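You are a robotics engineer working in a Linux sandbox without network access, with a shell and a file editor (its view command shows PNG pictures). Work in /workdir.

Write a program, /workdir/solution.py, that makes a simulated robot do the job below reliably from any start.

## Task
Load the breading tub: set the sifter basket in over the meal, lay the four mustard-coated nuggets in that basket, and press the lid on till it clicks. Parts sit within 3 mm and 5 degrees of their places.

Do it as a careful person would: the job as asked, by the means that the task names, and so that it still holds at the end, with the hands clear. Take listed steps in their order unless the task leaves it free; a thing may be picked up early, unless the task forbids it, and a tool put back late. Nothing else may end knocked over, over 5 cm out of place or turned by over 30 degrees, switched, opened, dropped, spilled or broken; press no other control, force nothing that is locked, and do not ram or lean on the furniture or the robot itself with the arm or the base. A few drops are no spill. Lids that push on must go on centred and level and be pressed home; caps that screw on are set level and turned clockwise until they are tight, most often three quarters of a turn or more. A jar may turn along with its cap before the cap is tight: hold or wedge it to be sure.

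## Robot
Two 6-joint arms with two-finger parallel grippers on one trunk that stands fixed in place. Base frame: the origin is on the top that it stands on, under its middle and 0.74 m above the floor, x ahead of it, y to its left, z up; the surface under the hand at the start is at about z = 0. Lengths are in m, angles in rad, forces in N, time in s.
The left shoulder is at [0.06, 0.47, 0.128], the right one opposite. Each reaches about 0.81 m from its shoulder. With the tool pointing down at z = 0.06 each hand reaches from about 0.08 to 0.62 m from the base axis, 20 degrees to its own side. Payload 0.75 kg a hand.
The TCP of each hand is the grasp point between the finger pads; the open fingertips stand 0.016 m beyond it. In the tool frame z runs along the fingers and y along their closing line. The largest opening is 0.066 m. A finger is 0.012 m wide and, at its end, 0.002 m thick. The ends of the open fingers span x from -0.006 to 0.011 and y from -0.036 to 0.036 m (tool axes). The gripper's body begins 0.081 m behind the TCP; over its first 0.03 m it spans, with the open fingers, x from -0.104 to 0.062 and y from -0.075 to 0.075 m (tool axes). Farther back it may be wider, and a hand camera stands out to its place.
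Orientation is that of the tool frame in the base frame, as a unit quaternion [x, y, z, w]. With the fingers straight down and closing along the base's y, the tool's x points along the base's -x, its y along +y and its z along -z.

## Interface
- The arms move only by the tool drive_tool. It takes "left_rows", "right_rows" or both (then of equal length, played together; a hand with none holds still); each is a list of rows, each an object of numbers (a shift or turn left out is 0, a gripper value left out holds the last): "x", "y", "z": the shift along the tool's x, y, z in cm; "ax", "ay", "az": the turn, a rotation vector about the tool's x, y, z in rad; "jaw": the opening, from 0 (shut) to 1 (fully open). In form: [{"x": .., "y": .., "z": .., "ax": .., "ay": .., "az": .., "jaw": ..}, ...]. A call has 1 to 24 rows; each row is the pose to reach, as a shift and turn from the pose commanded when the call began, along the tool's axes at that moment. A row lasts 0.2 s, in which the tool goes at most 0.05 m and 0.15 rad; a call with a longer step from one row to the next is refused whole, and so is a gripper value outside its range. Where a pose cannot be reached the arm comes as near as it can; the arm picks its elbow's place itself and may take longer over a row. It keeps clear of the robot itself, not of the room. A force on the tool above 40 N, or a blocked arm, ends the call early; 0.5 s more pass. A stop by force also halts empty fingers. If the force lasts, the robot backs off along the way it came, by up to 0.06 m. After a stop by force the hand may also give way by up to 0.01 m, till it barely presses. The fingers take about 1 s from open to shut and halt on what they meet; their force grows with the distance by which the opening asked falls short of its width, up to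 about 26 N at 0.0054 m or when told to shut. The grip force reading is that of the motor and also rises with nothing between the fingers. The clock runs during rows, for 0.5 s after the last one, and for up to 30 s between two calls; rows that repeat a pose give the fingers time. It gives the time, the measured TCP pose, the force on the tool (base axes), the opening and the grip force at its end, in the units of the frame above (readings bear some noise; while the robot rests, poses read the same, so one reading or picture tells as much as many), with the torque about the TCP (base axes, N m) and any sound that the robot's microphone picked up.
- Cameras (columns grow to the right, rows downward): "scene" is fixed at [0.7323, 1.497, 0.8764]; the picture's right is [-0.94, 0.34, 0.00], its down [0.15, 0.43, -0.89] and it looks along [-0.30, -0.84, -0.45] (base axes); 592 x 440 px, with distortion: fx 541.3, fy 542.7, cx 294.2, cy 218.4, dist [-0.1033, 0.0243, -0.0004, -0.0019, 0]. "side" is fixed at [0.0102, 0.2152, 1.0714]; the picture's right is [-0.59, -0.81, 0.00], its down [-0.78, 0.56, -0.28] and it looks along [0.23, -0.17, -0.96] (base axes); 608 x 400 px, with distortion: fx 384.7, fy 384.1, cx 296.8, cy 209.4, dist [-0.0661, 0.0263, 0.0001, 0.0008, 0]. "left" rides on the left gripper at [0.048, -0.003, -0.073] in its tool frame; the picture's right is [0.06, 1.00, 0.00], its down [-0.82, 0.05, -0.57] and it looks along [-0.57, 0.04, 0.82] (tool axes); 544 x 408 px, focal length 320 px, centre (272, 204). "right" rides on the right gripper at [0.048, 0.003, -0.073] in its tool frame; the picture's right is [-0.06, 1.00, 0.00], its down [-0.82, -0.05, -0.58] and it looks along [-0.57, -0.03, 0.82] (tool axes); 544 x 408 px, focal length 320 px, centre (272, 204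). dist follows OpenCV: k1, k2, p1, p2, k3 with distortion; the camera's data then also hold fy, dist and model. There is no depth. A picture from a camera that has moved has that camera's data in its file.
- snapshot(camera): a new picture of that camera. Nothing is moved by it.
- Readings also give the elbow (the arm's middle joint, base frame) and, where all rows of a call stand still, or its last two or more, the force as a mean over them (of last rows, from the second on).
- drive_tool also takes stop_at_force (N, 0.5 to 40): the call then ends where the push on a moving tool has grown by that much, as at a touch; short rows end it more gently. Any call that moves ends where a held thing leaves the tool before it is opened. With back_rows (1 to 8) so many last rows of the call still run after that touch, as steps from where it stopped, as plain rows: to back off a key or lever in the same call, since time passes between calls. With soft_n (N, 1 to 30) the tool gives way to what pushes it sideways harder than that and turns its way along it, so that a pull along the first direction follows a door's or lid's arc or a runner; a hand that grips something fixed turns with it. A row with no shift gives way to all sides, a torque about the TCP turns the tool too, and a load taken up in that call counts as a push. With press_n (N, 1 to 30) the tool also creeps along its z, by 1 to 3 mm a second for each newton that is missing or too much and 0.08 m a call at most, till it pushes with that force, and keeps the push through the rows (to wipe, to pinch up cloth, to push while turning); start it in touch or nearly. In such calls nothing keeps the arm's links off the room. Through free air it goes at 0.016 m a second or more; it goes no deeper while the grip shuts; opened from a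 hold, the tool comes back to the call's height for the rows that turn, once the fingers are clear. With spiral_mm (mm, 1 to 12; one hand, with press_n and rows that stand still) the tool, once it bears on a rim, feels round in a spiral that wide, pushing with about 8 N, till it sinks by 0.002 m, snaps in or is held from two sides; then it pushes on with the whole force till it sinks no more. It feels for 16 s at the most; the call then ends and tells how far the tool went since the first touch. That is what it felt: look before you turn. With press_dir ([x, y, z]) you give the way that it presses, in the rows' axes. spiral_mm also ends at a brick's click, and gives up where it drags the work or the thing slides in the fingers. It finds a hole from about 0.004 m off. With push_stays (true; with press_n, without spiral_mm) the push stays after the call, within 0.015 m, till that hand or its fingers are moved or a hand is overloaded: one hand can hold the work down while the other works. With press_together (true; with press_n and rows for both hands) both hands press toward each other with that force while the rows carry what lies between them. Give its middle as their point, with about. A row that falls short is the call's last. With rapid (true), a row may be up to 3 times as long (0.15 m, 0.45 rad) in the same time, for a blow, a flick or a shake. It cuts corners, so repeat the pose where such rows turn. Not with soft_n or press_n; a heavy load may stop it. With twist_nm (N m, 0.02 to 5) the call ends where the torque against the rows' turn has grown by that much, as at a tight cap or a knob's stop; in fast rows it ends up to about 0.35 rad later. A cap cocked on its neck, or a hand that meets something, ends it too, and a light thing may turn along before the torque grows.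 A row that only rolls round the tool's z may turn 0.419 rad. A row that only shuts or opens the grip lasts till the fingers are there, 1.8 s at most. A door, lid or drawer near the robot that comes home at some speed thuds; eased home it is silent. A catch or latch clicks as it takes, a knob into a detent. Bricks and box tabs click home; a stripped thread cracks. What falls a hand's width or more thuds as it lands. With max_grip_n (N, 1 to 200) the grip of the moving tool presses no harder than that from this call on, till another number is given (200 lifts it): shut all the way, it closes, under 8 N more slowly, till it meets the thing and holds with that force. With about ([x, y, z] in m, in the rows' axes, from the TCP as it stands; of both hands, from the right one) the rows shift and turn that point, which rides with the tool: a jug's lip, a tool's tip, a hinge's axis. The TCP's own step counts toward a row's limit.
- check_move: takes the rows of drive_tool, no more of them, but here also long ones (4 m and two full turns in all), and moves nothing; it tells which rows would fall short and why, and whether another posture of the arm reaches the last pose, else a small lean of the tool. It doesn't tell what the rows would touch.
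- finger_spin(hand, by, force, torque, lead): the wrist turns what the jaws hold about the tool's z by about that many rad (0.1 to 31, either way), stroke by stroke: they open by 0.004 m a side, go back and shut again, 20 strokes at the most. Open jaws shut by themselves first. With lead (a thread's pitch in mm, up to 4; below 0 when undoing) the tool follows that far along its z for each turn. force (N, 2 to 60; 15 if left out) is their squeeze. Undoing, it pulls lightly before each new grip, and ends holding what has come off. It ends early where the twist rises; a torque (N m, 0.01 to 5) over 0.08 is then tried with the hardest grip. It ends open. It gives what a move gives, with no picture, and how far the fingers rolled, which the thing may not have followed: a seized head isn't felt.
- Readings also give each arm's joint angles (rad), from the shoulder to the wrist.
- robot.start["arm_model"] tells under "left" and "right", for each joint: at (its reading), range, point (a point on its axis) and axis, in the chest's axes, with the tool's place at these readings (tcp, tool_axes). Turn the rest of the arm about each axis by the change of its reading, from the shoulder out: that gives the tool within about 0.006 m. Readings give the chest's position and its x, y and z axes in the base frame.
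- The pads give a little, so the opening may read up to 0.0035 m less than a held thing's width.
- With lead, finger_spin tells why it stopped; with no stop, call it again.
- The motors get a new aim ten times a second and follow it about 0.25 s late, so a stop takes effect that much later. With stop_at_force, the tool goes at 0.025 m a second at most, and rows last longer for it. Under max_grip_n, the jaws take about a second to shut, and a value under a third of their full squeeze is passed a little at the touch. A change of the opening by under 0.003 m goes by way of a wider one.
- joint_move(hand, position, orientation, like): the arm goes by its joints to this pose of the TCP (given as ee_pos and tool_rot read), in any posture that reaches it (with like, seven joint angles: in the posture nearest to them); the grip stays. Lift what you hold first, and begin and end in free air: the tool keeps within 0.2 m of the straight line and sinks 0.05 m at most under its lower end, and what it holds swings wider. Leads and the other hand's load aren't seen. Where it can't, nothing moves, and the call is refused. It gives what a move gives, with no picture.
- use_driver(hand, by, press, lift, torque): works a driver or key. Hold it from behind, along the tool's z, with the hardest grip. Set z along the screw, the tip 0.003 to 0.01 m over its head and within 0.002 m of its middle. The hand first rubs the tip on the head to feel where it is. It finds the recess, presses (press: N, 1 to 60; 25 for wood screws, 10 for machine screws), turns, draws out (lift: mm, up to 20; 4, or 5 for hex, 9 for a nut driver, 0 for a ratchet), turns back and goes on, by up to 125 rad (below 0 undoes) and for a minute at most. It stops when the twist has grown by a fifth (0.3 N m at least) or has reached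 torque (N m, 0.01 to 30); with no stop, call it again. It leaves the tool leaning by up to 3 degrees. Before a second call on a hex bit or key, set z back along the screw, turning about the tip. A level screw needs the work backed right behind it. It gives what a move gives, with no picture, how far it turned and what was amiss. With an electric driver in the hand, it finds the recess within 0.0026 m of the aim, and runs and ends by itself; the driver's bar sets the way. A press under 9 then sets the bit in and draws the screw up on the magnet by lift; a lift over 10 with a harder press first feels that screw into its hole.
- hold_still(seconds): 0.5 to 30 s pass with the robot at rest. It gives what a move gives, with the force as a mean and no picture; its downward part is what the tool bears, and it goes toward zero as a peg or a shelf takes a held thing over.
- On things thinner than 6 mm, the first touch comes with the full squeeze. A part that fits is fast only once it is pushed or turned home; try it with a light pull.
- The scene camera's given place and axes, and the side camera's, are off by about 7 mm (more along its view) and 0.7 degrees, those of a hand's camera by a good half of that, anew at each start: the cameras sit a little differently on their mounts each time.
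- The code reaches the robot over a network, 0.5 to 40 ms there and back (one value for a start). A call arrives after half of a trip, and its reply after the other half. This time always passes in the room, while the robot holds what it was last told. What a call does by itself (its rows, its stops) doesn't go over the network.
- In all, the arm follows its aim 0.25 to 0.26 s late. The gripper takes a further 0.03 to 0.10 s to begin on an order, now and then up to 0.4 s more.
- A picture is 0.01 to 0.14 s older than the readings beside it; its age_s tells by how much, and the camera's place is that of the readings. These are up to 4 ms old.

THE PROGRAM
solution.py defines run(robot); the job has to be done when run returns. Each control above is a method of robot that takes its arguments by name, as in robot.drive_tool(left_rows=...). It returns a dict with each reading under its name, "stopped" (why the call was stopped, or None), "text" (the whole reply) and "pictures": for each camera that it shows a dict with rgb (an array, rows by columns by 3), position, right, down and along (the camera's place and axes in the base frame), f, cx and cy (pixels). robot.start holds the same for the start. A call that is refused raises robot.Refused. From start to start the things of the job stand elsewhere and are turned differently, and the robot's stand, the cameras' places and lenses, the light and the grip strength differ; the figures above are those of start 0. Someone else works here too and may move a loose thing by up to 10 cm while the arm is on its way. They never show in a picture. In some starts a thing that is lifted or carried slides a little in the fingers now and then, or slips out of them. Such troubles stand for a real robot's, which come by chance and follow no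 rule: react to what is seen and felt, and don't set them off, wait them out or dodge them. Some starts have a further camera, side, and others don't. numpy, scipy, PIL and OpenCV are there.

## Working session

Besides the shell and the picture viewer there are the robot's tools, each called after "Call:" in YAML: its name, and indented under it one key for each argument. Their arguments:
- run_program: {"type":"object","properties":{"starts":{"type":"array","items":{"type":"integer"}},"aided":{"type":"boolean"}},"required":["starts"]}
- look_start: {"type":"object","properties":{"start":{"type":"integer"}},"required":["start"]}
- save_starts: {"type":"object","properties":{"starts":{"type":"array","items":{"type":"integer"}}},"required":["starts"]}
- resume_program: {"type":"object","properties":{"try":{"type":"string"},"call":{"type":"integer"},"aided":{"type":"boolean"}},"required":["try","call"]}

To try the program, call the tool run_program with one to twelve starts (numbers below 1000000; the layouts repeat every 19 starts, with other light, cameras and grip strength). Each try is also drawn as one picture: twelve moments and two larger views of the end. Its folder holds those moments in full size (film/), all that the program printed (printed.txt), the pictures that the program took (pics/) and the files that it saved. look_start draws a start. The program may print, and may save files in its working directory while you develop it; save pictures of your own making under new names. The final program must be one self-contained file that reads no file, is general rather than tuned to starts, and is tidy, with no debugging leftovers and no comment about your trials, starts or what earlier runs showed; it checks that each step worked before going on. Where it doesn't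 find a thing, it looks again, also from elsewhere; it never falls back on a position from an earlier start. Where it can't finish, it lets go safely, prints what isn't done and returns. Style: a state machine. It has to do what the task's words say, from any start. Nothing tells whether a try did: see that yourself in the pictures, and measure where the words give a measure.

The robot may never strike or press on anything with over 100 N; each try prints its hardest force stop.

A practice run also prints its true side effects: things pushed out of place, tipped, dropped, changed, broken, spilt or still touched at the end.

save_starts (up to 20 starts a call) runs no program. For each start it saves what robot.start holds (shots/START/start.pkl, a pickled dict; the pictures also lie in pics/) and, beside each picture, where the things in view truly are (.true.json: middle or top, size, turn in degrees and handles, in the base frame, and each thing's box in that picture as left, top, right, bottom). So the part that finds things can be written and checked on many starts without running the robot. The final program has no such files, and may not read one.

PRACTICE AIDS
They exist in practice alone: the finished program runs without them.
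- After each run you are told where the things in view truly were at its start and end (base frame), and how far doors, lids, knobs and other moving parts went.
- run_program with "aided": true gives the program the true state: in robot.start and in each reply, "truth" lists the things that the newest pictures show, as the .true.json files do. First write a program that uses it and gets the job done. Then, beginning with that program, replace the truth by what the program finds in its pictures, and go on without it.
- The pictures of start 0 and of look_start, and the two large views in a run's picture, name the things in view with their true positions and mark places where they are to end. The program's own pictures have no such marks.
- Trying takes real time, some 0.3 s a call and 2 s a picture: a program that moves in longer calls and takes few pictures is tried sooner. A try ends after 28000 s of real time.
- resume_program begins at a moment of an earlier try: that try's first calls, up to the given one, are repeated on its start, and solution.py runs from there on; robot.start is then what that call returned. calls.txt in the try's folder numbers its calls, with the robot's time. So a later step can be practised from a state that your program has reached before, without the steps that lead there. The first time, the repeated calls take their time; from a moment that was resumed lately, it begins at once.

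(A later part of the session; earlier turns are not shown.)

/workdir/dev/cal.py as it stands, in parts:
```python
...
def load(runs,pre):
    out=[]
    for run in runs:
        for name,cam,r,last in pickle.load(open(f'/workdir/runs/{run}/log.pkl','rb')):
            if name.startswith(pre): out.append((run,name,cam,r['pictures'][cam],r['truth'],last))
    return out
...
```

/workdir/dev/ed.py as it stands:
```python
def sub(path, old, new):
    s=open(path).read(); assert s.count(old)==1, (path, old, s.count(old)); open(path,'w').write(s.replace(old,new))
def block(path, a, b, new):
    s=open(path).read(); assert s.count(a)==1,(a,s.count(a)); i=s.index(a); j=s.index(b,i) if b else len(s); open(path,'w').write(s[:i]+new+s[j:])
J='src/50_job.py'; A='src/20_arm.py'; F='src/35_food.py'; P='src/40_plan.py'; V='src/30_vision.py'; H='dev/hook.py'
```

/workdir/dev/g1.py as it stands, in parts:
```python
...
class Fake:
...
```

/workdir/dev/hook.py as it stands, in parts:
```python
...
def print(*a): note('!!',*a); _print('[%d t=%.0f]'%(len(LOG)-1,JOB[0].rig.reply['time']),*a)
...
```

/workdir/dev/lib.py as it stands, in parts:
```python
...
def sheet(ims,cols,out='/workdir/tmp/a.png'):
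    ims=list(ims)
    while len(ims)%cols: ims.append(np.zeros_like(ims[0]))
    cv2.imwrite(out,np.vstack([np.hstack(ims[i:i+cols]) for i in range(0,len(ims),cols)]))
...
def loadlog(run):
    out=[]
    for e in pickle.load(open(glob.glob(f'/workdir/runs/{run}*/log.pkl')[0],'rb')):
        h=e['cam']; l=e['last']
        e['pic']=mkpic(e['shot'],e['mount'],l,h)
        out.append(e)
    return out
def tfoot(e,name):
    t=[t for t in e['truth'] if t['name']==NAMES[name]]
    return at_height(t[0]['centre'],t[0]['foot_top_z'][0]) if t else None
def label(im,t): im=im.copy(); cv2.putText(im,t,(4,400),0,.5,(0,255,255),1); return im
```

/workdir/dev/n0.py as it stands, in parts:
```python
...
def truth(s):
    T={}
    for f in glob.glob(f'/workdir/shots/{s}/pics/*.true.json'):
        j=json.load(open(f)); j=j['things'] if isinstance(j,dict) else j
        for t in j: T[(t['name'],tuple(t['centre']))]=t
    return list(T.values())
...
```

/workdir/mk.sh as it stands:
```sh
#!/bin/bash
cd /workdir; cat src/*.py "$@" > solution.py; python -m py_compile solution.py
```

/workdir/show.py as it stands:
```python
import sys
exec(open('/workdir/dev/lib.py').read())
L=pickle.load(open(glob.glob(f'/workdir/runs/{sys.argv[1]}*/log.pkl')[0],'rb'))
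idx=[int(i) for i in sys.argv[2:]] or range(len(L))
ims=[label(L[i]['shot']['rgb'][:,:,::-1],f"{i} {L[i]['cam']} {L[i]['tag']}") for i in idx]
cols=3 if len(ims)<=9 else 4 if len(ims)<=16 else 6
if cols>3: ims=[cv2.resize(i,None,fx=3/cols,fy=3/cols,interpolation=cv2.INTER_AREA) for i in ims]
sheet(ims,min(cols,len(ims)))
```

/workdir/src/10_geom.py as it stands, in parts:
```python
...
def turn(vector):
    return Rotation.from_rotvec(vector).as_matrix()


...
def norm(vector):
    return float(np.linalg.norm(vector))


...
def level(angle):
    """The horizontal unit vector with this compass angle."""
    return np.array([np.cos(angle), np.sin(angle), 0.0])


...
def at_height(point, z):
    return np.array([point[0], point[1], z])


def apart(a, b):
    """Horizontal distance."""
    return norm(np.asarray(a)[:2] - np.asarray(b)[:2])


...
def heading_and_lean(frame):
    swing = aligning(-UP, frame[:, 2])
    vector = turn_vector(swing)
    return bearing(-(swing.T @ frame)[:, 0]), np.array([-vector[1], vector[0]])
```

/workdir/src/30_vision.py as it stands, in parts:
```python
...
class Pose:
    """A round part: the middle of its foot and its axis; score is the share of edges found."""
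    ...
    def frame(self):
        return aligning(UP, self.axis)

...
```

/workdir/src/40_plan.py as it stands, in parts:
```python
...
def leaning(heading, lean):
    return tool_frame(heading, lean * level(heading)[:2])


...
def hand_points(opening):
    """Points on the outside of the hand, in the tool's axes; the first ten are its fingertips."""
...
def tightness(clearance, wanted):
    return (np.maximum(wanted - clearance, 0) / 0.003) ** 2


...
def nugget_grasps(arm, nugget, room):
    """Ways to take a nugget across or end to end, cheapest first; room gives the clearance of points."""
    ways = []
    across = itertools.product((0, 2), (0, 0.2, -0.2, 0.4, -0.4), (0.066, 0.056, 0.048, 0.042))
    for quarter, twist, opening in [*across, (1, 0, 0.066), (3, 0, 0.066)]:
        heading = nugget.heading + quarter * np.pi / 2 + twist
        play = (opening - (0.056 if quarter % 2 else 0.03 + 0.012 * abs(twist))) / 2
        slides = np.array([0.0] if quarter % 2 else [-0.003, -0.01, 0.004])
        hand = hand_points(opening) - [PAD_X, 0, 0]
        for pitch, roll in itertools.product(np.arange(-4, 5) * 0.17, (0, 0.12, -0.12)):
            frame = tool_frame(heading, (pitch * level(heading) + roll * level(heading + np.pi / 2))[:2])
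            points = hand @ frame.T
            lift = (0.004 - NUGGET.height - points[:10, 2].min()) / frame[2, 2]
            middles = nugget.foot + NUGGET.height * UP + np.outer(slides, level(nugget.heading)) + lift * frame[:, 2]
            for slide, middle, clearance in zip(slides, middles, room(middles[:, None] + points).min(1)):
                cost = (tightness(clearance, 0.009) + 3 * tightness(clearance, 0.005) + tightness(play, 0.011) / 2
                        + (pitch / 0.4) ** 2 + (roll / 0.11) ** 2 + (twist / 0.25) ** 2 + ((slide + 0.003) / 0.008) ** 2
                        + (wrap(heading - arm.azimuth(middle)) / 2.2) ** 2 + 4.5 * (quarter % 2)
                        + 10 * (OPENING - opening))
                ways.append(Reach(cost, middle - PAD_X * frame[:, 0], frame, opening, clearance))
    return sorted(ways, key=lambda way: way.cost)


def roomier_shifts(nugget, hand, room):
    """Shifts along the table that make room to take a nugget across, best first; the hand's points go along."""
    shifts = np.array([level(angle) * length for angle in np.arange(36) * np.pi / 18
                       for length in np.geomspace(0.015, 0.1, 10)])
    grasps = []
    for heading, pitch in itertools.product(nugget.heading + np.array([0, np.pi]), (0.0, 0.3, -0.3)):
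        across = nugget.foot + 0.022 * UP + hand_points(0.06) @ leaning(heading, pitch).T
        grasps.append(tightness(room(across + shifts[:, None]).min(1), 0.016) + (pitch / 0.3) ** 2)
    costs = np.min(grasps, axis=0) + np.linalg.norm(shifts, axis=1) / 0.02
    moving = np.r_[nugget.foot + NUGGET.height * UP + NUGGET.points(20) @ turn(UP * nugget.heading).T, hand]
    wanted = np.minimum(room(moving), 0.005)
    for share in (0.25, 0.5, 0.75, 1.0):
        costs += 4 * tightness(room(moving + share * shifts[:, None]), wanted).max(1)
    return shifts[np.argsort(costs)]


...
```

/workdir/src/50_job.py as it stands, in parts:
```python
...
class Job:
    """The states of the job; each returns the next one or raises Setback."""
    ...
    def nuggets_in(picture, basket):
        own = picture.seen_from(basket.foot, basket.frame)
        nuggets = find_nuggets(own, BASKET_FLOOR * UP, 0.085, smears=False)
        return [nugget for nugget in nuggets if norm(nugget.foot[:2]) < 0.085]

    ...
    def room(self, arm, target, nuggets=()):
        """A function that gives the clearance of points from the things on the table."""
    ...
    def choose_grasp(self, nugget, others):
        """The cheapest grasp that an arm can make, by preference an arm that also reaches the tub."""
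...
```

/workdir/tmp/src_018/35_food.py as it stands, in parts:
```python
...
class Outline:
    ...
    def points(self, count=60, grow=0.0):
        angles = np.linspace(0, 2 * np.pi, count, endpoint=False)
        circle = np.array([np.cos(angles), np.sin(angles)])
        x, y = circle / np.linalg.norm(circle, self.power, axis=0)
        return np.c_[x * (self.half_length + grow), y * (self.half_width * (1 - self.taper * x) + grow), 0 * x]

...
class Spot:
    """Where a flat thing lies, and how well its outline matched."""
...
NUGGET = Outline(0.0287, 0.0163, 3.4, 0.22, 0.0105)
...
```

```bash
cd /workdir && cat > dev/g2.py <<'E'
import sys; __name__='x'
src=open('/workdir/dev/g1.py').read().split('for s in map')[0]; exec(src)
s=int(sys.argv[1]); k=int(sys.argv[2])
T=truth(s); g=lambda n:[t for t in T if n in t['name']]
job=S.Job(Fake(s)); job.tub=S.Pose(S.at_height([t for t in T if t['name']=='breading tub'][0]['centre'],0)); d=g('dish')[0]
job.dish=S.Spot(S.at_height(d['centre'],0),np.radians(d['yaw']),1)
N=[S.Spot(S.at_height(n['centre'],0.005 if n['centre'][2]>.013 else 0),np.radians(n['yaw']+90),1) for n in g('nugget')]
n=N[k]; print(n.foot)
for dy in (-60,-30,0,15,30,45,60):
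    line='%4d '%dy
    for dx in (-15,0,8,16):
        m=S.Spot(n.foot+[dx/1e3,dy/1e3,0],n.heading,1)
        ws=[w for w in S.nugget_grasps(job.rig.right,m,job.room(job.rig.right,n.foot,[])) if abs(w.frame[:,1]@S.level(n.heading))<.7]
        w=ws[0]; h,l=S.heading_and_lean(w.frame)
        line+='| o%.0f cl%5.1f c%5.1f h%4.0f l%2.0f '%(w.opening*1e3,w.clearance*1e3,w.cost,np.degrees(h),np.degrees(S.norm(l)))
    print(line)
E
python dev/g2.py 3 3; python - <<'E'
import sys
__name__='x'
exec(open('/workdir/dev/n0.py').read())
for s in range(19):
    T=truth(s); l=[t for t in T if 'leaflet' in t['name']][0]; 
    foot=l['centre'][0]-l['size'][1]/2
    far=max([t for t in T if 'nugget' in t['name']],key=lambda t:t['centre'][0])
    d=[t for t in T if 'dish' in t['name']][0]; tub=[t for t in T if t['name']=='breading tub'][0]
    print(s,'foot %.3f y %.2f..%.2f yaw %.0f'%(foot,l['centre'][1]-.21,l['centre'][1]+.21,l['yaw']),'far nugget',far['centre'][:2],far['yaw'],'dish',d['centre'][:2],'tub',tub['centre'][:2])
E
```

```text
[ 0.5 -0.3  0. ]
 -60 | o66 cl-15.9 c215.2 h  82 l 7 | o42 cl -9.2 c113.7 h-121 l12 | o42 cl -3.7 c 49.0 h  93 l12 | o42 cl  0.9 c 22.2 h-121 l12 
 -30 | o66 cl-15.9 c215.1 h  82 l 7 | o42 cl -9.2 c113.8 h-121 l12 | o42 cl -3.7 c 49.0 h  93 l12 | o42 cl -0.0 c 20.6 h -98 l 0 
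   0 | o66 cl-12.5 c159.4 h-121 l21 | o42 cl -7.1 c 87.0 h-121 l 7 | o42 cl -3.1 c 43.9 h -87 l12 | o42 cl  0.5 c 19.5 h -87 l10 
  15 | o66 cl  1.0 c 18.5 h-121 l12 | o66 cl  1.7 c 15.5 h-121 l 7 | o66 cl  1.4 c 15.4 h  59 l12 | o48 cl  4.7 c  8.2 h-121 l10 
  30 | o66 cl  6.2 c  5.6 h  59 l12 | o56 cl  5.4 c  5.5 h-109 l12 | o56 cl  4.7 c  5.0 h-109 l10 | o42 cl  5.2 c  5.1 h -98 l10 
  45 | o66 cl  4.2 c  3.1 h  82 l10 | o56 cl  8.7 c  2.3 h  71 l19 | o56 cl  7.2 c  1.9 h  71 l19 | o48 cl  5.3 c  3.7 h  71 l19 
  60 | o48 cl  7.1 c  1.7 h  82 l19 | o56 cl  8.8 c  1.0 h  82 l19 | o56 cl  8.7 c  1.0 h  82 l19 | o48 cl  5.6 c  3.3 h  82 l19 
0 foot 0.505 y -0.34..0.08 yaw -96 far nugget [0.43, -0.318] -147.0 dish [0.355, -0.355] tub [0.305, -0.096]
1 foot 0.504 y -0.22..0.20 yaw -89 far nugget [0.491, -0.277] 32.0 dish [0.355, -0.255] tub [0.355, 0.016]
2 foot 0.520 y -0.17..0.25 yaw -88 far nugget [0.448, -0.525] -154.0 dish [0.355, -0.355] tub [0.314, -0.112]
3 foot 0.518 y -0.30..0.11 yaw -90 far nugget [0.475, -0.284] 172.0 dish [0.355, -0.355] tub [0.386, -0.116]
4 foot 0.520 y -0.29..0.13 yaw -89 far nugget [0.49, -0.365] 126.0 dish [0.355, -0.355] tub [0.208, -0.096]
5 foot 0.502 y -0.33..0.09 yaw -90 far nugget [0.502, -0.506] -167.0 dish [0.355, -0.355] tub [0.355, -0.095]
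6 foot 0.456 y -0.15..0.27 yaw -90 far nugget [0.309, -0.261] 16.0 dish [0.305, -0.305] tub [0.309, -0.083]
7 foot 0.504 y -0.11..0.31 yaw -97 far nugget [0.49, -0.232] -180.0 dish [0.355, -0.255] tub [0.351, 0.019]
8 foot 0.462 y -0.26..0.16 yaw -89 far nugget [0.442, -0.329] 14.0 dish [0.305, -0.305] tub [0.275, -0.061]
9 foot 0.505 y -0.19..0.23 yaw -90 far nugget [0.495, -0.28] 36.0 dish [0.355, -0.305] tub [0.299, -0.031]
10 foot 0.513 y -0.24..0.18 yaw -90 far nugget [0.499, -0.348] -16.0 dish [0.355, -0.305] tub [0.397, -0.022]
11 foot 0.510 y -0.33..0.09 yaw -87 far nugget [0.493, -0.403] 89.0 dish [0.355, -0.355] tub [0.191, -0.105]
12 foot 0.465 y -0.31..0.11 yaw -85 far nugget [0.451, -0.376] -93.0 dish [0.305, -0.355] tub [0.232, -0.132]
13 foot 0.510 y -0.31..0.11 yaw -89 far nugget [0.411, 0.04] -76.0 dish [0.355, -0.255] tub [0.264, 0.024]
14 foot 0.515 y -0.33..0.09 yaw -91 far nugget [0.453, -0.203] 88.0 dish [0.355, -0.355] tub [0.254, -0.102]
15 foot 0.469 y -0.30..0.12 yaw -92 far nugget [0.447, -0.385] 172.0 dish [0.305, -0.355] tub [0.332, -0.094]
16 foot 0.470 y -0.22..0.20 yaw -88 far nugget [0.38, -0.442] -74.0 dish [0.305, -0.305] tub [0.271, -0.066]
17 foot 0.515 y -0.25..0.17 yaw -95 far nugget [0.485, -0.382] 90.0 dish [0.353, -0.366] tub [0.257, -0.101]
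18 foot 0.459 y -0.20..0.22 yaw -87 far nugget [0.443, -0.295] 34.0 dish [0.305, -0.255] tub [0.313, -0.029]
```

```bash
cd /workdir && cat > dev/g3.py <<'E'
import sys; __name__='x'
exec(open('/workdir/dev/g2.py').read().split('for dy in')[0])
arm,way=job.choose_grasp(n,[]); print(S.heading_and_lean(way.frame),way.position)
hand=way.position+S.hand_points(.066)@way.frame.T; room=job.room(arm,n.foot,[])
body=n.foot + S.NUGGET.height * S.UP + S.NUGGET.points(20) @ S.turn(S.UP * n.heading).T
for sh in ((0,0),(6,17),(0,30),(0,45),(0,60),(-10,60)):
    sh=np.array([*sh,0])/1e3
    ac=[room(n.foot + 0.022 * S.UP + S.hand_points(0.06) @ S.leaning(h, p).T+sh).min() for h in n.heading+np.array([0,np.pi]) for p in (0,.3,-.3)]
    r=room(hand+sh); print(sh,'across',np.round(np.array(ac)*1e3,1),'nug %.1f hand %.1f'%(room(body+sh).min()*1e3,r.min()*1e3),r.argmin(),S.hand_points(.066)[r.argmin()])
E
python dev/g3.py 3 3
```

```text
[ 0.5 -0.3  0. ]
(3.001966313430246, array([-0.2, -0.1])) [ 0.5 -0.3  0. ]
[0. 0. 0.] across [-18.5 -19.2 -17.8 -19.3 -18.7 -21.2] nug -2.7 hand 3.1 23 [-0.  0.  0.]
[0. 0. 0.] across [-11.  -13.  -11.7 -14.5 -13.3 -36.6] nug 3.4 hand 4.4 110 [ 0.1 -0.  -0.1]
[0. 0. 0.] across [ -4.7 -13.   -6.2 -10.1  -8.3 -31.7] nug -1.3 hand -2.6 105 [ 0.  -0.1 -0.1]
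[0. 0. 0.] across [  1.  -18.    6.   -7.8   0.9 -31.7] nug 3.8 hand -17.6 105 [ 0.  -0.1 -0.1]
[0.  0.1 0. ] across [-10.5 -23.2   4.1  -7.8   8.3 -31.7] nug 12.2 hand -30.2 105 [ 0.  -0.1 -0.1]
[-0.   0.1  0. ] across [-12.8 -24.5   1.  -10.5   5.8 -25.9] nug 5.7 hand -20.2 105 [ 0.  -0.1 -0.1]
```

```bash
cd /workdir && cat >> dev/g3.py <<'E'
np.set_printoptions(precision=3,suppress=True)
print(way.frame, way.position, hand[100:112])
E
python dev/g3.py 3 3 | tail -16; python - <<'E'
import pickle,numpy as np
np.set_printoptions(precision=3,suppress=True)
from scipy.spatial.transform import Rotation
L=pickle.load(open('/workdir/runs/021_start79/log.pkl','rb'))
e=L[61]['last']; print(e['right_ee_pos'],Rotation.from_quat(e['right_tool_rot']).as_matrix())
E
python - <<'E'
from PIL import Image
im=Image.open('/workdir/runs/022_start79/film.png'); print(im.size)
E
ls runs/022_start79/film
```

```text
[0.  0.1 0. ] across [-10.5 -23.2   4.1  -7.8   8.3 -31.7] nug 12.2 hand -30.2 105 [ 0.  -0.1 -0.1]
[-0.   0.1  0. ] across [-12.8 -24.5   1.  -10.5   5.8 -25.9] nug 5.7 hand -20.2 105 [ 0.  -0.1 -0.1]
[[ 0.975 -0.128 -0.184]
 [-0.147 -0.985 -0.094]
 [-0.169  0.119 -0.978]] [ 0.475 -0.282  0.026] [[ 0.464 -0.191  0.096]
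 [ 0.459 -0.23   0.1  ]
 [ 0.454 -0.27   0.105]
 [ 0.449 -0.309  0.11 ]
 [ 0.444 -0.349  0.115]
 [ 0.534 -0.202  0.083]
 [ 0.529 -0.241  0.088]
 [ 0.524 -0.28   0.093]
 [ 0.519 -0.32   0.098]
 [ 0.514 -0.359  0.102]
 [ 0.559 -0.256  0.084]
 [ 0.551 -0.315  0.091]]
[0.4927, -0.2752, 0.0758] [[ 0.983 -0.076 -0.168]
 [-0.095 -0.99  -0.106]
 [-0.158  0.12  -0.98 ]]
(1280, 1000)
00_0s.png
01_24s.png
02_49s.png
03_73s.png
04_97s.png
05_122s.png
06_154s.png
07_195s.png
08_245s.png
09_304s.png
10_378s.png
11_459s.png
```

View /workdir/runs/022_start79/film.png

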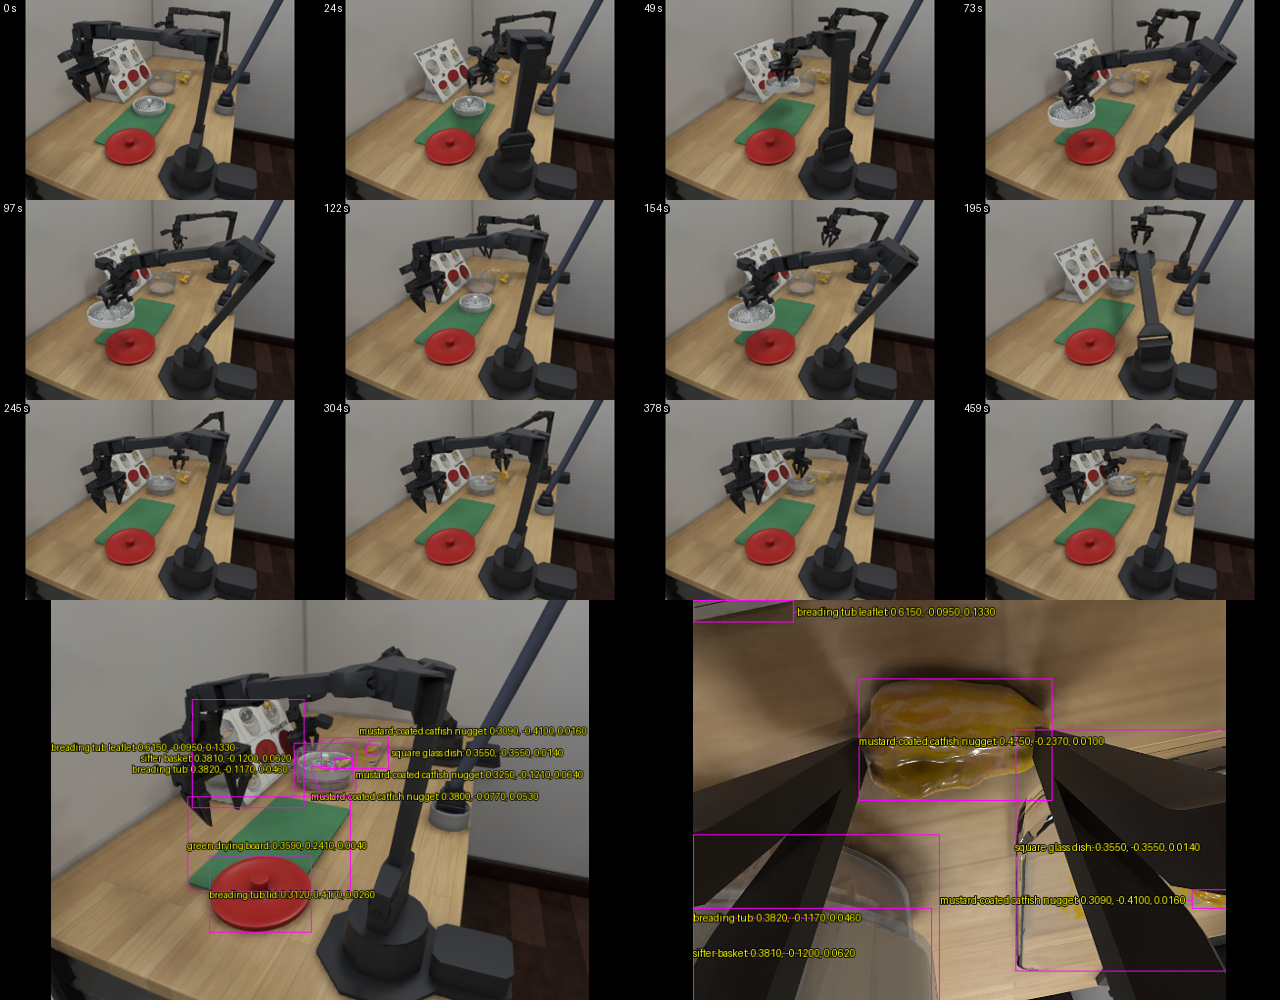

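```bash
cd /workdir && python - <<'E'
exec(open('dev/ed.py').read())
sub(P,"min(1), 0.016) + (pitch / 0.3) ** 2)","min(1), 0.014) + (pitch / 0.35) ** 2)")
sub(P,"axis=1) / 0.02\n","axis=1) / 0.018\n")
sub(P,"3 * tightness(clearance, 0.005)","3 * tightness(clearance, 0.0055)")
E
./mk.sh; grep -n "laid" runs/021_start77/trace.txt | tail -4 | cut -c1-200;  grep -n "laid" runs/021_start79/trace.txt | tail -5 | cut -c1-200; sed -n 1,60p dev/lib.py
```

```text
201:   [82] tub [363.4  56.6   3.7] 0.00 ['basket', 'lid'] [ 0.3 -0.1 -0.7] tilt 0.6 true [ 0.  0. 38.] 0 laid ['45@100 s1.00', '50@-155 s0.98', '57@-78 s0.92', '58@158 s0.91']
210:   [87] tub [358.7   8.3  -0.3] 0.75 ['basket'] [ 0.2  0.5 -0.7] tilt 1.1 true [ 0.  0. 38.] 0 laid ['45@100 s1.00', '50@-155 s0.98', '57@-78 s0.92', '58@158 s0.91']
211:   [88] tub [356.6   7.7  -0.1] 0.61 ['basket'] [ 0.1  0.5 -0.8] tilt 1.1 true [ 0.  0. 38.] 0 laid ['48@-159 s0.96', '57@-77 s0.88', '64@152 s0.86', '47@101 s0.80']
232:   [96] tub [357.6  17.9  -1.7] 0.00 ['basket', 'lid'] [ 0.1  0.5 -0.8] tilt 1.1 true [ 1.  0. 38.] 0 laid ['48@-159 s0.96', '57@-77 s0.88', '64@152 s0.86', '47@101 s0.80']
379:   [169] tub [398.4 -46.5   3.2] 0.00 ['basket', 'lid'] [ 0.4 -0.  -0.6] tilt 2.2 true [ 0.  0. 38.] 0 laid ['50@-175 s0.97', '44@89 s0.93', '56@-72 s0.86']
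388:   [174] tub [ 389.5 -105.     0.3] 0.97 ['basket'] [ 0.2 -0.8 -0.4] tilt 4.6 true [ 0.  0. 38.] 0 laid ['50@-175 s0.97', '44@89 s0.93', '56@-72 s0.86']
389:   [175] tub [ 389.1 -108.    -0.5] 0.86 ['basket'] [ 0.4  0.  -0.6] tilt 2.5 true [ 0.  0. 38.] 0 laid ['51@-173 s1.01', '44@89 s0.89', '55@-73 s0.76']
397:   [177] tub [ 388.6 -107.7   -0.2] 0.78 ['basket'] [ 0.4  0.  -0.8] tilt 2.5 true [ 0.  0. 38.] 0 laid ['49@-176 s0.94', '44@89 s0.92', '56@-72 s0.88']
423:   [189] tub [ 387.6 -107.8   -1.8] 0.00 ['basket', 'lid'] [ 0.4  0.  -0.8] tilt 2.5 true [ 0.  0. 38.] 0 laid ['49@-176 s0.94', '44@89 s0.92', '56@-72 s0.88']
import glob, pickle, json, numpy as np, cv2, time
np.set_printoptions(precision=1,suppress=True,linewidth=170)
exec(''.join(open(f).read() for f in sorted(glob.glob('/workdir/src/*.py'))))
def startpic(d,h,mount=np.zeros(3)):
    return mkpic(d['pictures'][h],mount,d,h)
def mkpic(shot,mount,l,h):
    p=Picture(shot,mount); p.tcp=np.array(l[h+'_ee_pos']); p.frame=Rotation.from_quat(l[h+'_tool_rot']).as_matrix(); return p
def overlay(pic,items,s=1):
    im=cv2.resize(pic.rgb[:,:,::-1].copy(),None,fx=s,fy=s,interpolation=cv2.INTER_CUBIC)
    for rings,pose in items:
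        for rg in rings:
            if rg.under: continue
            l,n,e,real=ring_edges(pic,pose,rg,1.5)
            if not len(l): continue
            u=pic.project(pose.foot+l@aligning(UP,pose.axis).T)
            for a,b,r in zip(u,e,real): cv2.circle(im,tuple(((a+.5)*s-.5).round().astype(int)),0 if s==1 else 1,(255,0,0) if r and norm(a-b)<.9 else (0,0,255),-1)
    return im
def sheet(ims,cols,out='/workdir/tmp/a.png'):
    ims=list(ims)
    while len(ims)%cols: ims.append(np.zeros_like(ims[0]))
    cv2.imwrite(out,np.vstack([np.hstack(ims[i:i+cols]) for i in range(0,len(ims),cols)]))
NAMES={'tub':'breading tub','basket':'sifter basket','lid':'breading tub lid'}
def loadlog(run):
    out=[]
    for e in pickle.load(open(glob.glob(f'/workdir/runs/{run}*/log.pkl')[0],'rb')):
        h=e['cam']; l=e['last']
        e['pic']=mkpic(e['shot'],e['mount'],l,h)
        out.append(e)
    return out
def tfoot(e,name):
    t=[t for t in e['truth'] if t['name']==NAMES[name]]
    return at_height(t[0]['centre'],t[0]['foot_top_z'][0]) if t else None
def label(im,t): im=im.copy(); cv2.putText(im,t,(4,400),0,.5,(0,255,255),1); return im
```

```bash
cd /workdir && python - <<'E'
exec(open('dev/lib.py').read())
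ims=[]
for run,idx in (('021_start79',(38,105,113,177)),('021_start77',(88,))):
    L=loadlog(run)
    for i in idx:
        e=L[i]; b=tfoot(e,'basket')
        print(run,i,[(np.round((np.array(t['centre'])-b)*1e3),t['tilt'],t['foot_top_z']) for t in e['truth'] if 'nugget' in t['name'] and apart(t['centre'],b)<.09])
        ims.append(label(cv2.resize(e['pic'].rgb[:300,100:450,::-1],(544,466),interpolation=cv2.INTER_CUBIC),f'{run} {i}'))
sheet(ims,3)
E
grep -n "t=\|!!" runs/021_start79/trace.txt | sed -n '60,110p' | cut -c1-120
```

```text
021_start79 38 [(array([-51.,  -6.,  15.]), 0, [0.042, 0.063])]
021_start79 105 [(array([ 1., 43., 15.]), 0, [0.042, 0.063]), (array([-51.,  -6.,  15.]), 0, [0.042, 0.063]), (array([23., 16., 23.]), 22, [0.04, 0.083])]
021_start79 113 [(array([ 1., 44., 15.]), 0, [0.042, 0.063]), (array([ 58., -13.,  18.]), 106, [0.032, 0.08]), (array([-51.,  -6.,  15.]), 0, [0.042, 0.063]), (array([23., 16., 23.]), 22, [0.04, 0.083])]
021_start79 177 [(array([ 1., 44., 15.]), 0, [0.042, 0.063]), (array([ 15., -53.,  12.]), 173, [0.036, 0.065]), (array([-51.,  -6.,  15.]), 0, [0.042, 0.063]), (array([21., 18., 24.]), 23, [0.04, 0.084])]
021_start77 88 [(array([-45., -20.,  21.]), 41, [0.037, 0.081]), (array([ 11., -57.,  15.]), 0, [0.042, 0.063]), (array([-53.,  27.,  12.]), 173, [0.036, 0.065]), (array([-7., 44., 15.]), 0, [0.042, 0.063])]
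219:TAKE_NUGGET t=704 cpu 100
228:!! TAKE_NUGGET: the fingers met something on their way round the nugget
229:RECOVER t=731 cpu 105
230:ASSESS t=741 cpu 105
232:TAKE_NUGGET t=744 cpu 106
241:!! TAKE_NUGGET: the fingers met something on their way round the nugget
242:RECOVER t=766 cpu 111
243:ASSESS t=776 cpu 111
245:TAKE_NUGGET t=780 cpu 112
255:LAY_NUGGET t=810 cpu 117
265:ASSESS t=833 cpu 120
267:TAKE_NUGGET t=835 cpu 121
277:LAY_NUGGET t=864 cpu 126
287:ASSESS t=888 cpu 129
289:TAKE_LEANING_NUGGET t=890 cpu 130
295:LAY_NUGGET t=908 cpu 132
301:!! LAY_NUGGET: the basket isn't where it was
302:RECOVER t=931 cpu 137
303:LAY_NUGGET t=936 cpu 137
313:ASSESS t=964 cpu 143
315:TAKE_NUGGET t=966 cpu 144
346:ASSESS t=1114 cpu 165
348:TAKE_BASKET t=1122 cpu 166
355:SET_BASKET t=1148 cpu 171
363:ASSESS t=1163 cpu 172
365:TAKE_LID t=1168 cpu 174
371:SET_LID t=1190 cpu 175
375:!! SET_LID: injected drop
376:RECOVER t=1208 cpu 175
377:ASSESS t=1215 cpu 175
380:TAKE_LID t=1231 cpu 188
386:SET_LID t=1258 cpu 191
390:!! SET_LID: the watching hand doesn't see the tub where it was
391:RECOVER t=1280 cpu 200
392:SET_LID t=1285 cpu 200
393:HAND_OVER t=1285 cpu 200
396:ASSESS t=1315 cpu 202
398:TAKE_LID t=1324 cpu 203
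404:SET_LID t=1341 cpu 203
414:PRESS_LID t=1369 cpu 209
422:ASSESS t=1382 cpu 209
424:WITHDRAW t=1388 cpu 214
```

View /workdir/tmp/a.png

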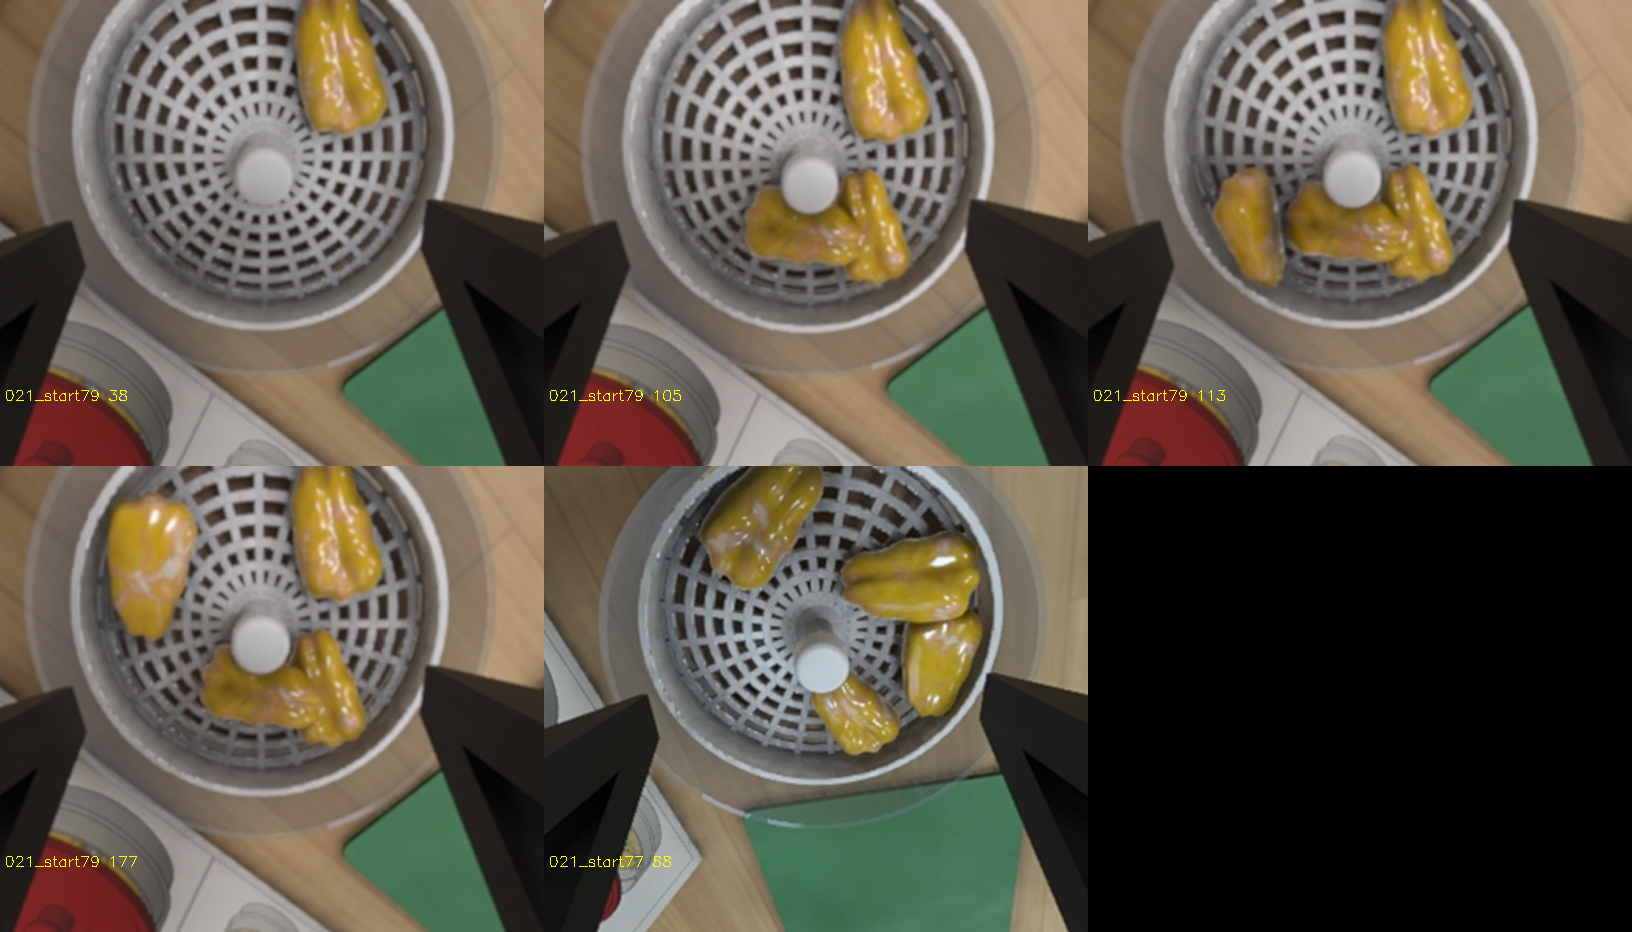

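```bash
cd /workdir && python show.py 021_start79 100 101 102 103 104 105 && python - <<'E'
exec(open('dev/lib.py').read())
L=loadlog('021_start79')
for i in range(99,106):
    e=L[i]; b=tfoot(e,'basket'); l=e['last']
    print(i,np.array(l['right_ee_pos'])*1e3,l['right_width'],[(t['centre'],t['yaw'],t['tilt']) for t in e['truth'] if 'nugget' in t['name']], e['load'] and e['load'][1]*1e3)
E
```

```text
99 [ 485.7 -253.9  175.2] 0.0658 [([0.381, -0.074, 0.053], 151.0, 0), ([0.306, -0.412, 0.016], 5.0, 0), ([0.329, -0.123, 0.053], 152.0, 0), ([0.474, -0.252, 0.011], 170.0, 0)] None
100 [ 470.9 -261.   142.8] 0.0658 [([0.381, -0.074, 0.053], 151.0, 0), ([0.306, -0.412, 0.016], 5.0, 0), ([0.329, -0.123, 0.053], 152.0, 0), ([0.474, -0.252, 0.011], 170.0, 0)] None
101 [ 476.4 -252.4   70.4] 0.0658 [([0.381, -0.074, 0.053], 151.0, 0), ([0.306, -0.412, 0.016], 5.0, 0), ([0.329, -0.123, 0.053], 152.0, 0), ([0.474, -0.252, 0.011], 170.0, 0)] None
102 [ 473.5 -243.5  159.3] 0.0322 [([0.381, -0.074, 0.053], 151.0, 0), ([0.306, -0.412, 0.016], 6.0, 0), ([0.329, -0.123, 0.053], 152.0, 0), ([0.475, -0.244, 0.15], 152.0, 0)] [ 5.6 -0.   8.6]
103 [ 377.1 -118.   195.8] 0.0322 [([0.381, -0.074, 0.053], 151.0, 0), ([0.306, -0.412, 0.016], 6.0, 0), ([0.329, -0.123, 0.053], 152.0, 0), ([0.379, -0.123, 0.187], 129.0, 8)] [-1.3  0.   9.8]
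104 [ 386.8 -112.   161.6] 0.0322 [([0.381, -0.074, 0.053], 151.0, 0), ([0.306, -0.412, 0.016], 6.0, 0), ([0.329, -0.123, 0.053], 152.0, 0), ([0.39, -0.117, 0.152], 128.0, 5)] [-1.3  0.   9.8]
105 [ 371.  -125.4  216.6] 0.066 [([0.381, -0.074, 0.053], 151.0, 0), ([0.306, -0.412, 0.016], 6.0, 0), ([0.329, -0.123, 0.053], 152.0, 0), ([0.403, -0.101, 0.061], 37.0, 22)] None
```

View /workdir/tmp/a.png

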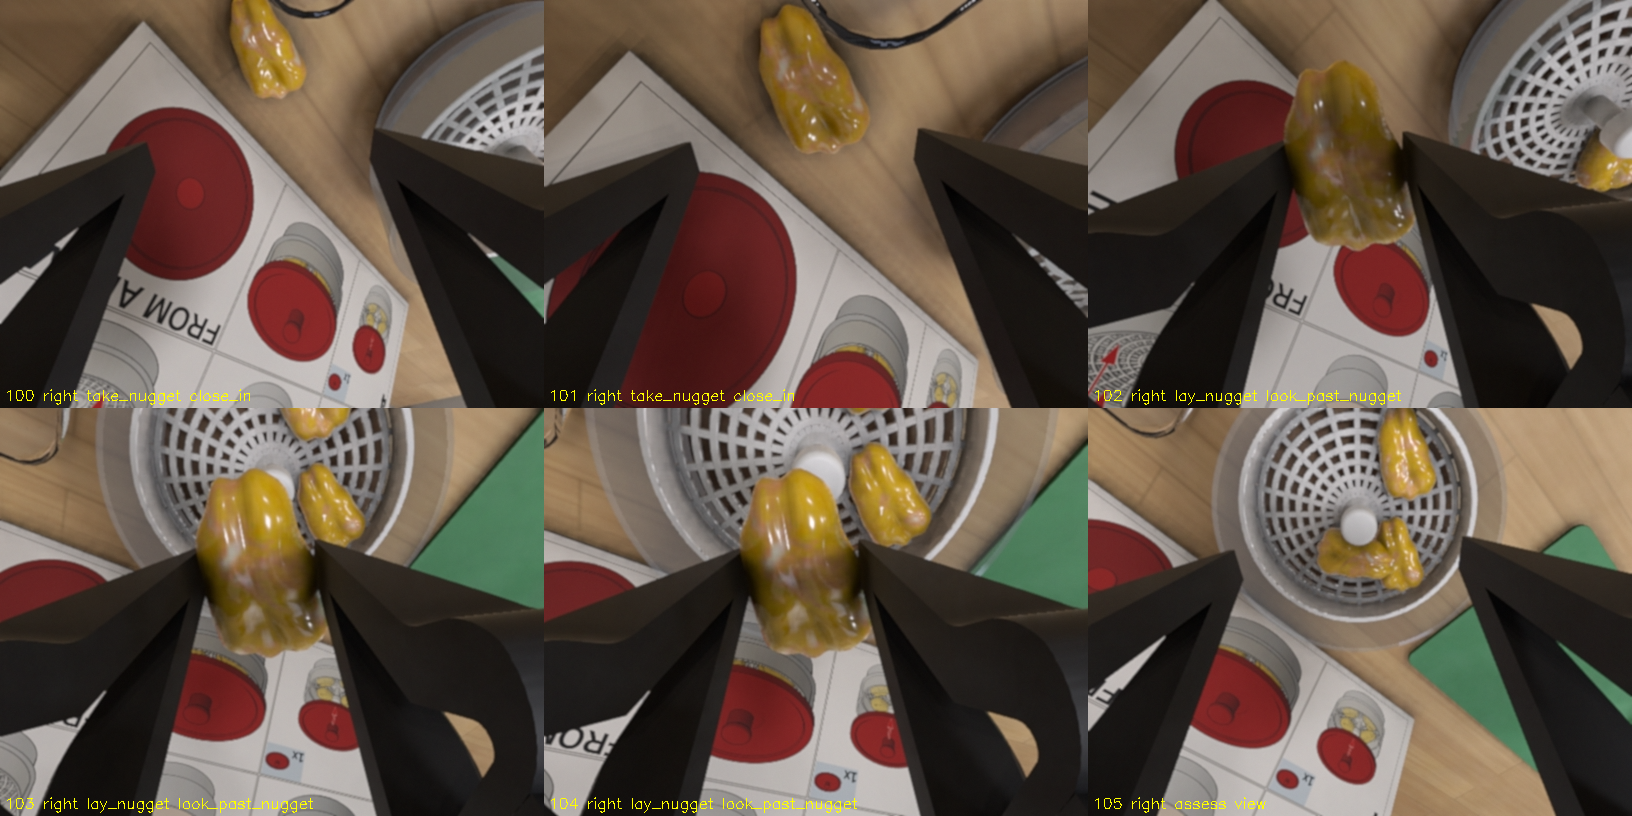

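```bash
cd /workdir && cat > dev/t5.py <<'E'
import sys
exec(open('/workdir/dev/lib.py').read())
_b=best_spots
def best_spots(g,r,h,t,s): return _b(g,r,h,0.25,int(s*float(sys.argv[1])))
tp=[];fp=[];fn=0
for d in sorted(glob.glob('/workdir/runs/0*/log.pkl')):
    run=d.split('/')[-2]
    if int(run[:3])<16: continue
    L=loadlog(run)
    for i,e in enumerate(L[:-1]):
        if not e['tag'].startswith('assess') or not e['truth']: continue
        b=tfoot(e,'basket'); t=tfoot(e,'tub'); l=tfoot(e,'lid')
        if b is None or t is None or apart(b,t)>.01 or (l is not None and apart(l,t)<.15): continue
        P=L[i+1]['parts'].get('basket')
        if not P or (e['parts'].get('basket') and np.all(P['foot']==e['parts']['basket']['foot'])): continue
        N=Job.nuggets_in(e['pic'],Pose(**P))
        T=[np.array(n['centre'])-b for n in e['truth'] if 'nugget' in n['name'] and apart(n['centre'],b)<.09]
        used=set()
        for n in N:
            k=[j for j,q in enumerate(T) if apart(q,n.foot)<.02 and j not in used]
            if k: used.add(k[0]); tp.append((round(float(n.score),2),run,i))
            else: fp.append((round(float(n.score),2),run,i,np.round(n.foot[:2]*1e3)))
        if len(T)>len(used): print('missed',run,i,[np.round(q*1e3) for j,q in enumerate(T) if j not in used])
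print(len(tp),sorted(tp)[:15]); print(len(fp),sorted(fp,key=lambda x:-x[0])[:15])
E
(python dev/t5.py 1 > tmp/t5a.txt & python dev/t5.py 0.6 > tmp/t5b.txt; wait); cat tmp/t5a.txt; echo; cat tmp/t5b.txt
```

```text
missed 019_start58 48 [array([44.,  8., 40.])]
missed 019_start58 51 [array([48., 22., 25.])]
missed 021_start79 105 [array([23., 16., 23.])]
missed 021_start79 113 [array([23., 16., 23.])]
missed 021_start79 122 [array([20., 18., 24.])]
missed 021_start79 152 [array([20., 18., 24.])]
missed 021_start79 163 [array([21., 18., 24.])]
missed 021_start79 177 [array([21., 18., 24.])]
315 [(0.46, '021_start77', 68), (0.63, '019_start63', 131), (0.65, '019_start63', 65), (0.65, '019_start63', 77), (0.71, '019_start58', 68), (0.71, '019_start58', 74), (0.72, '019_start58', 57), (0.72, '019_start58', 65), (0.72, '019_start58', 82), (0.72, '021_start79', 113), (0.74, '018_start60', 75), (0.74, '019_start58', 65), (0.74, '019_start58', 68), (0.75, '018_start60', 90), (0.79, '019_start58', 91)]
0 []

missed 019_start58 48 [array([44.,  8., 40.])]
missed 019_start58 51 [array([48., 22., 25.])]
missed 021_start79 122 [array([20., 18., 24.])]
missed 021_start79 152 [array([20., 18., 24.])]
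missed 021_start79 163 [array([21., 18., 24.])]
missed 021_start79 177 [array([21., 18., 24.])]
317 [(0.46, '021_start77', 68), (0.6, '021_start79', 105), (0.63, '019_start63', 131), (0.64, '021_start79', 113), (0.65, '019_start63', 65), (0.65, '019_start63', 77), (0.71, '019_start58', 68), (0.71, '019_start58', 74), (0.72, '019_start58', 57), (0.72, '019_start58', 65), (0.72, '019_start58', 82), (0.72, '021_start79', 113), (0.74, '018_start60', 75), (0.74, '019_start58', 65), (0.74, '019_start58', 68)]
5 [(0.34, '021_start77', 49, array([ 22., -28.])), (0.34, '021_start77', 53, array([ 22., -28.])), (0.34, '021_start77', 60, array([ 22., -28.])), (0.34, '021_start77', 76, array([ 23., -28.])), (0.33, '021_start77', 68, array([ 23., -28.]))]
```

```bash
cd /workdir && cp -r src tmp/src_023 && awk 'length>118 {print FILENAME":"FNR": "length}' src/*.py; python -m pyflakes solution.py 2>&1 | head; python -m pycodestyle --max-line-length=120 solution.py 2>&1 | head
```

```text
src/20_arm.py:196: 122
src/30_vision.py:294: 119
src/35_food.py:82: 124
src/40_plan.py:120: 120
src/50_job.py:173: 125
src/50_job.py:544: 125
src/50_job.py:581: 123
src/50_job.py:585: 123
src/50_job.py:599: 120
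src/50_job.py:608: 120
python3.13: No module named pyflakes
python3.13: No module named pycodestyle
```

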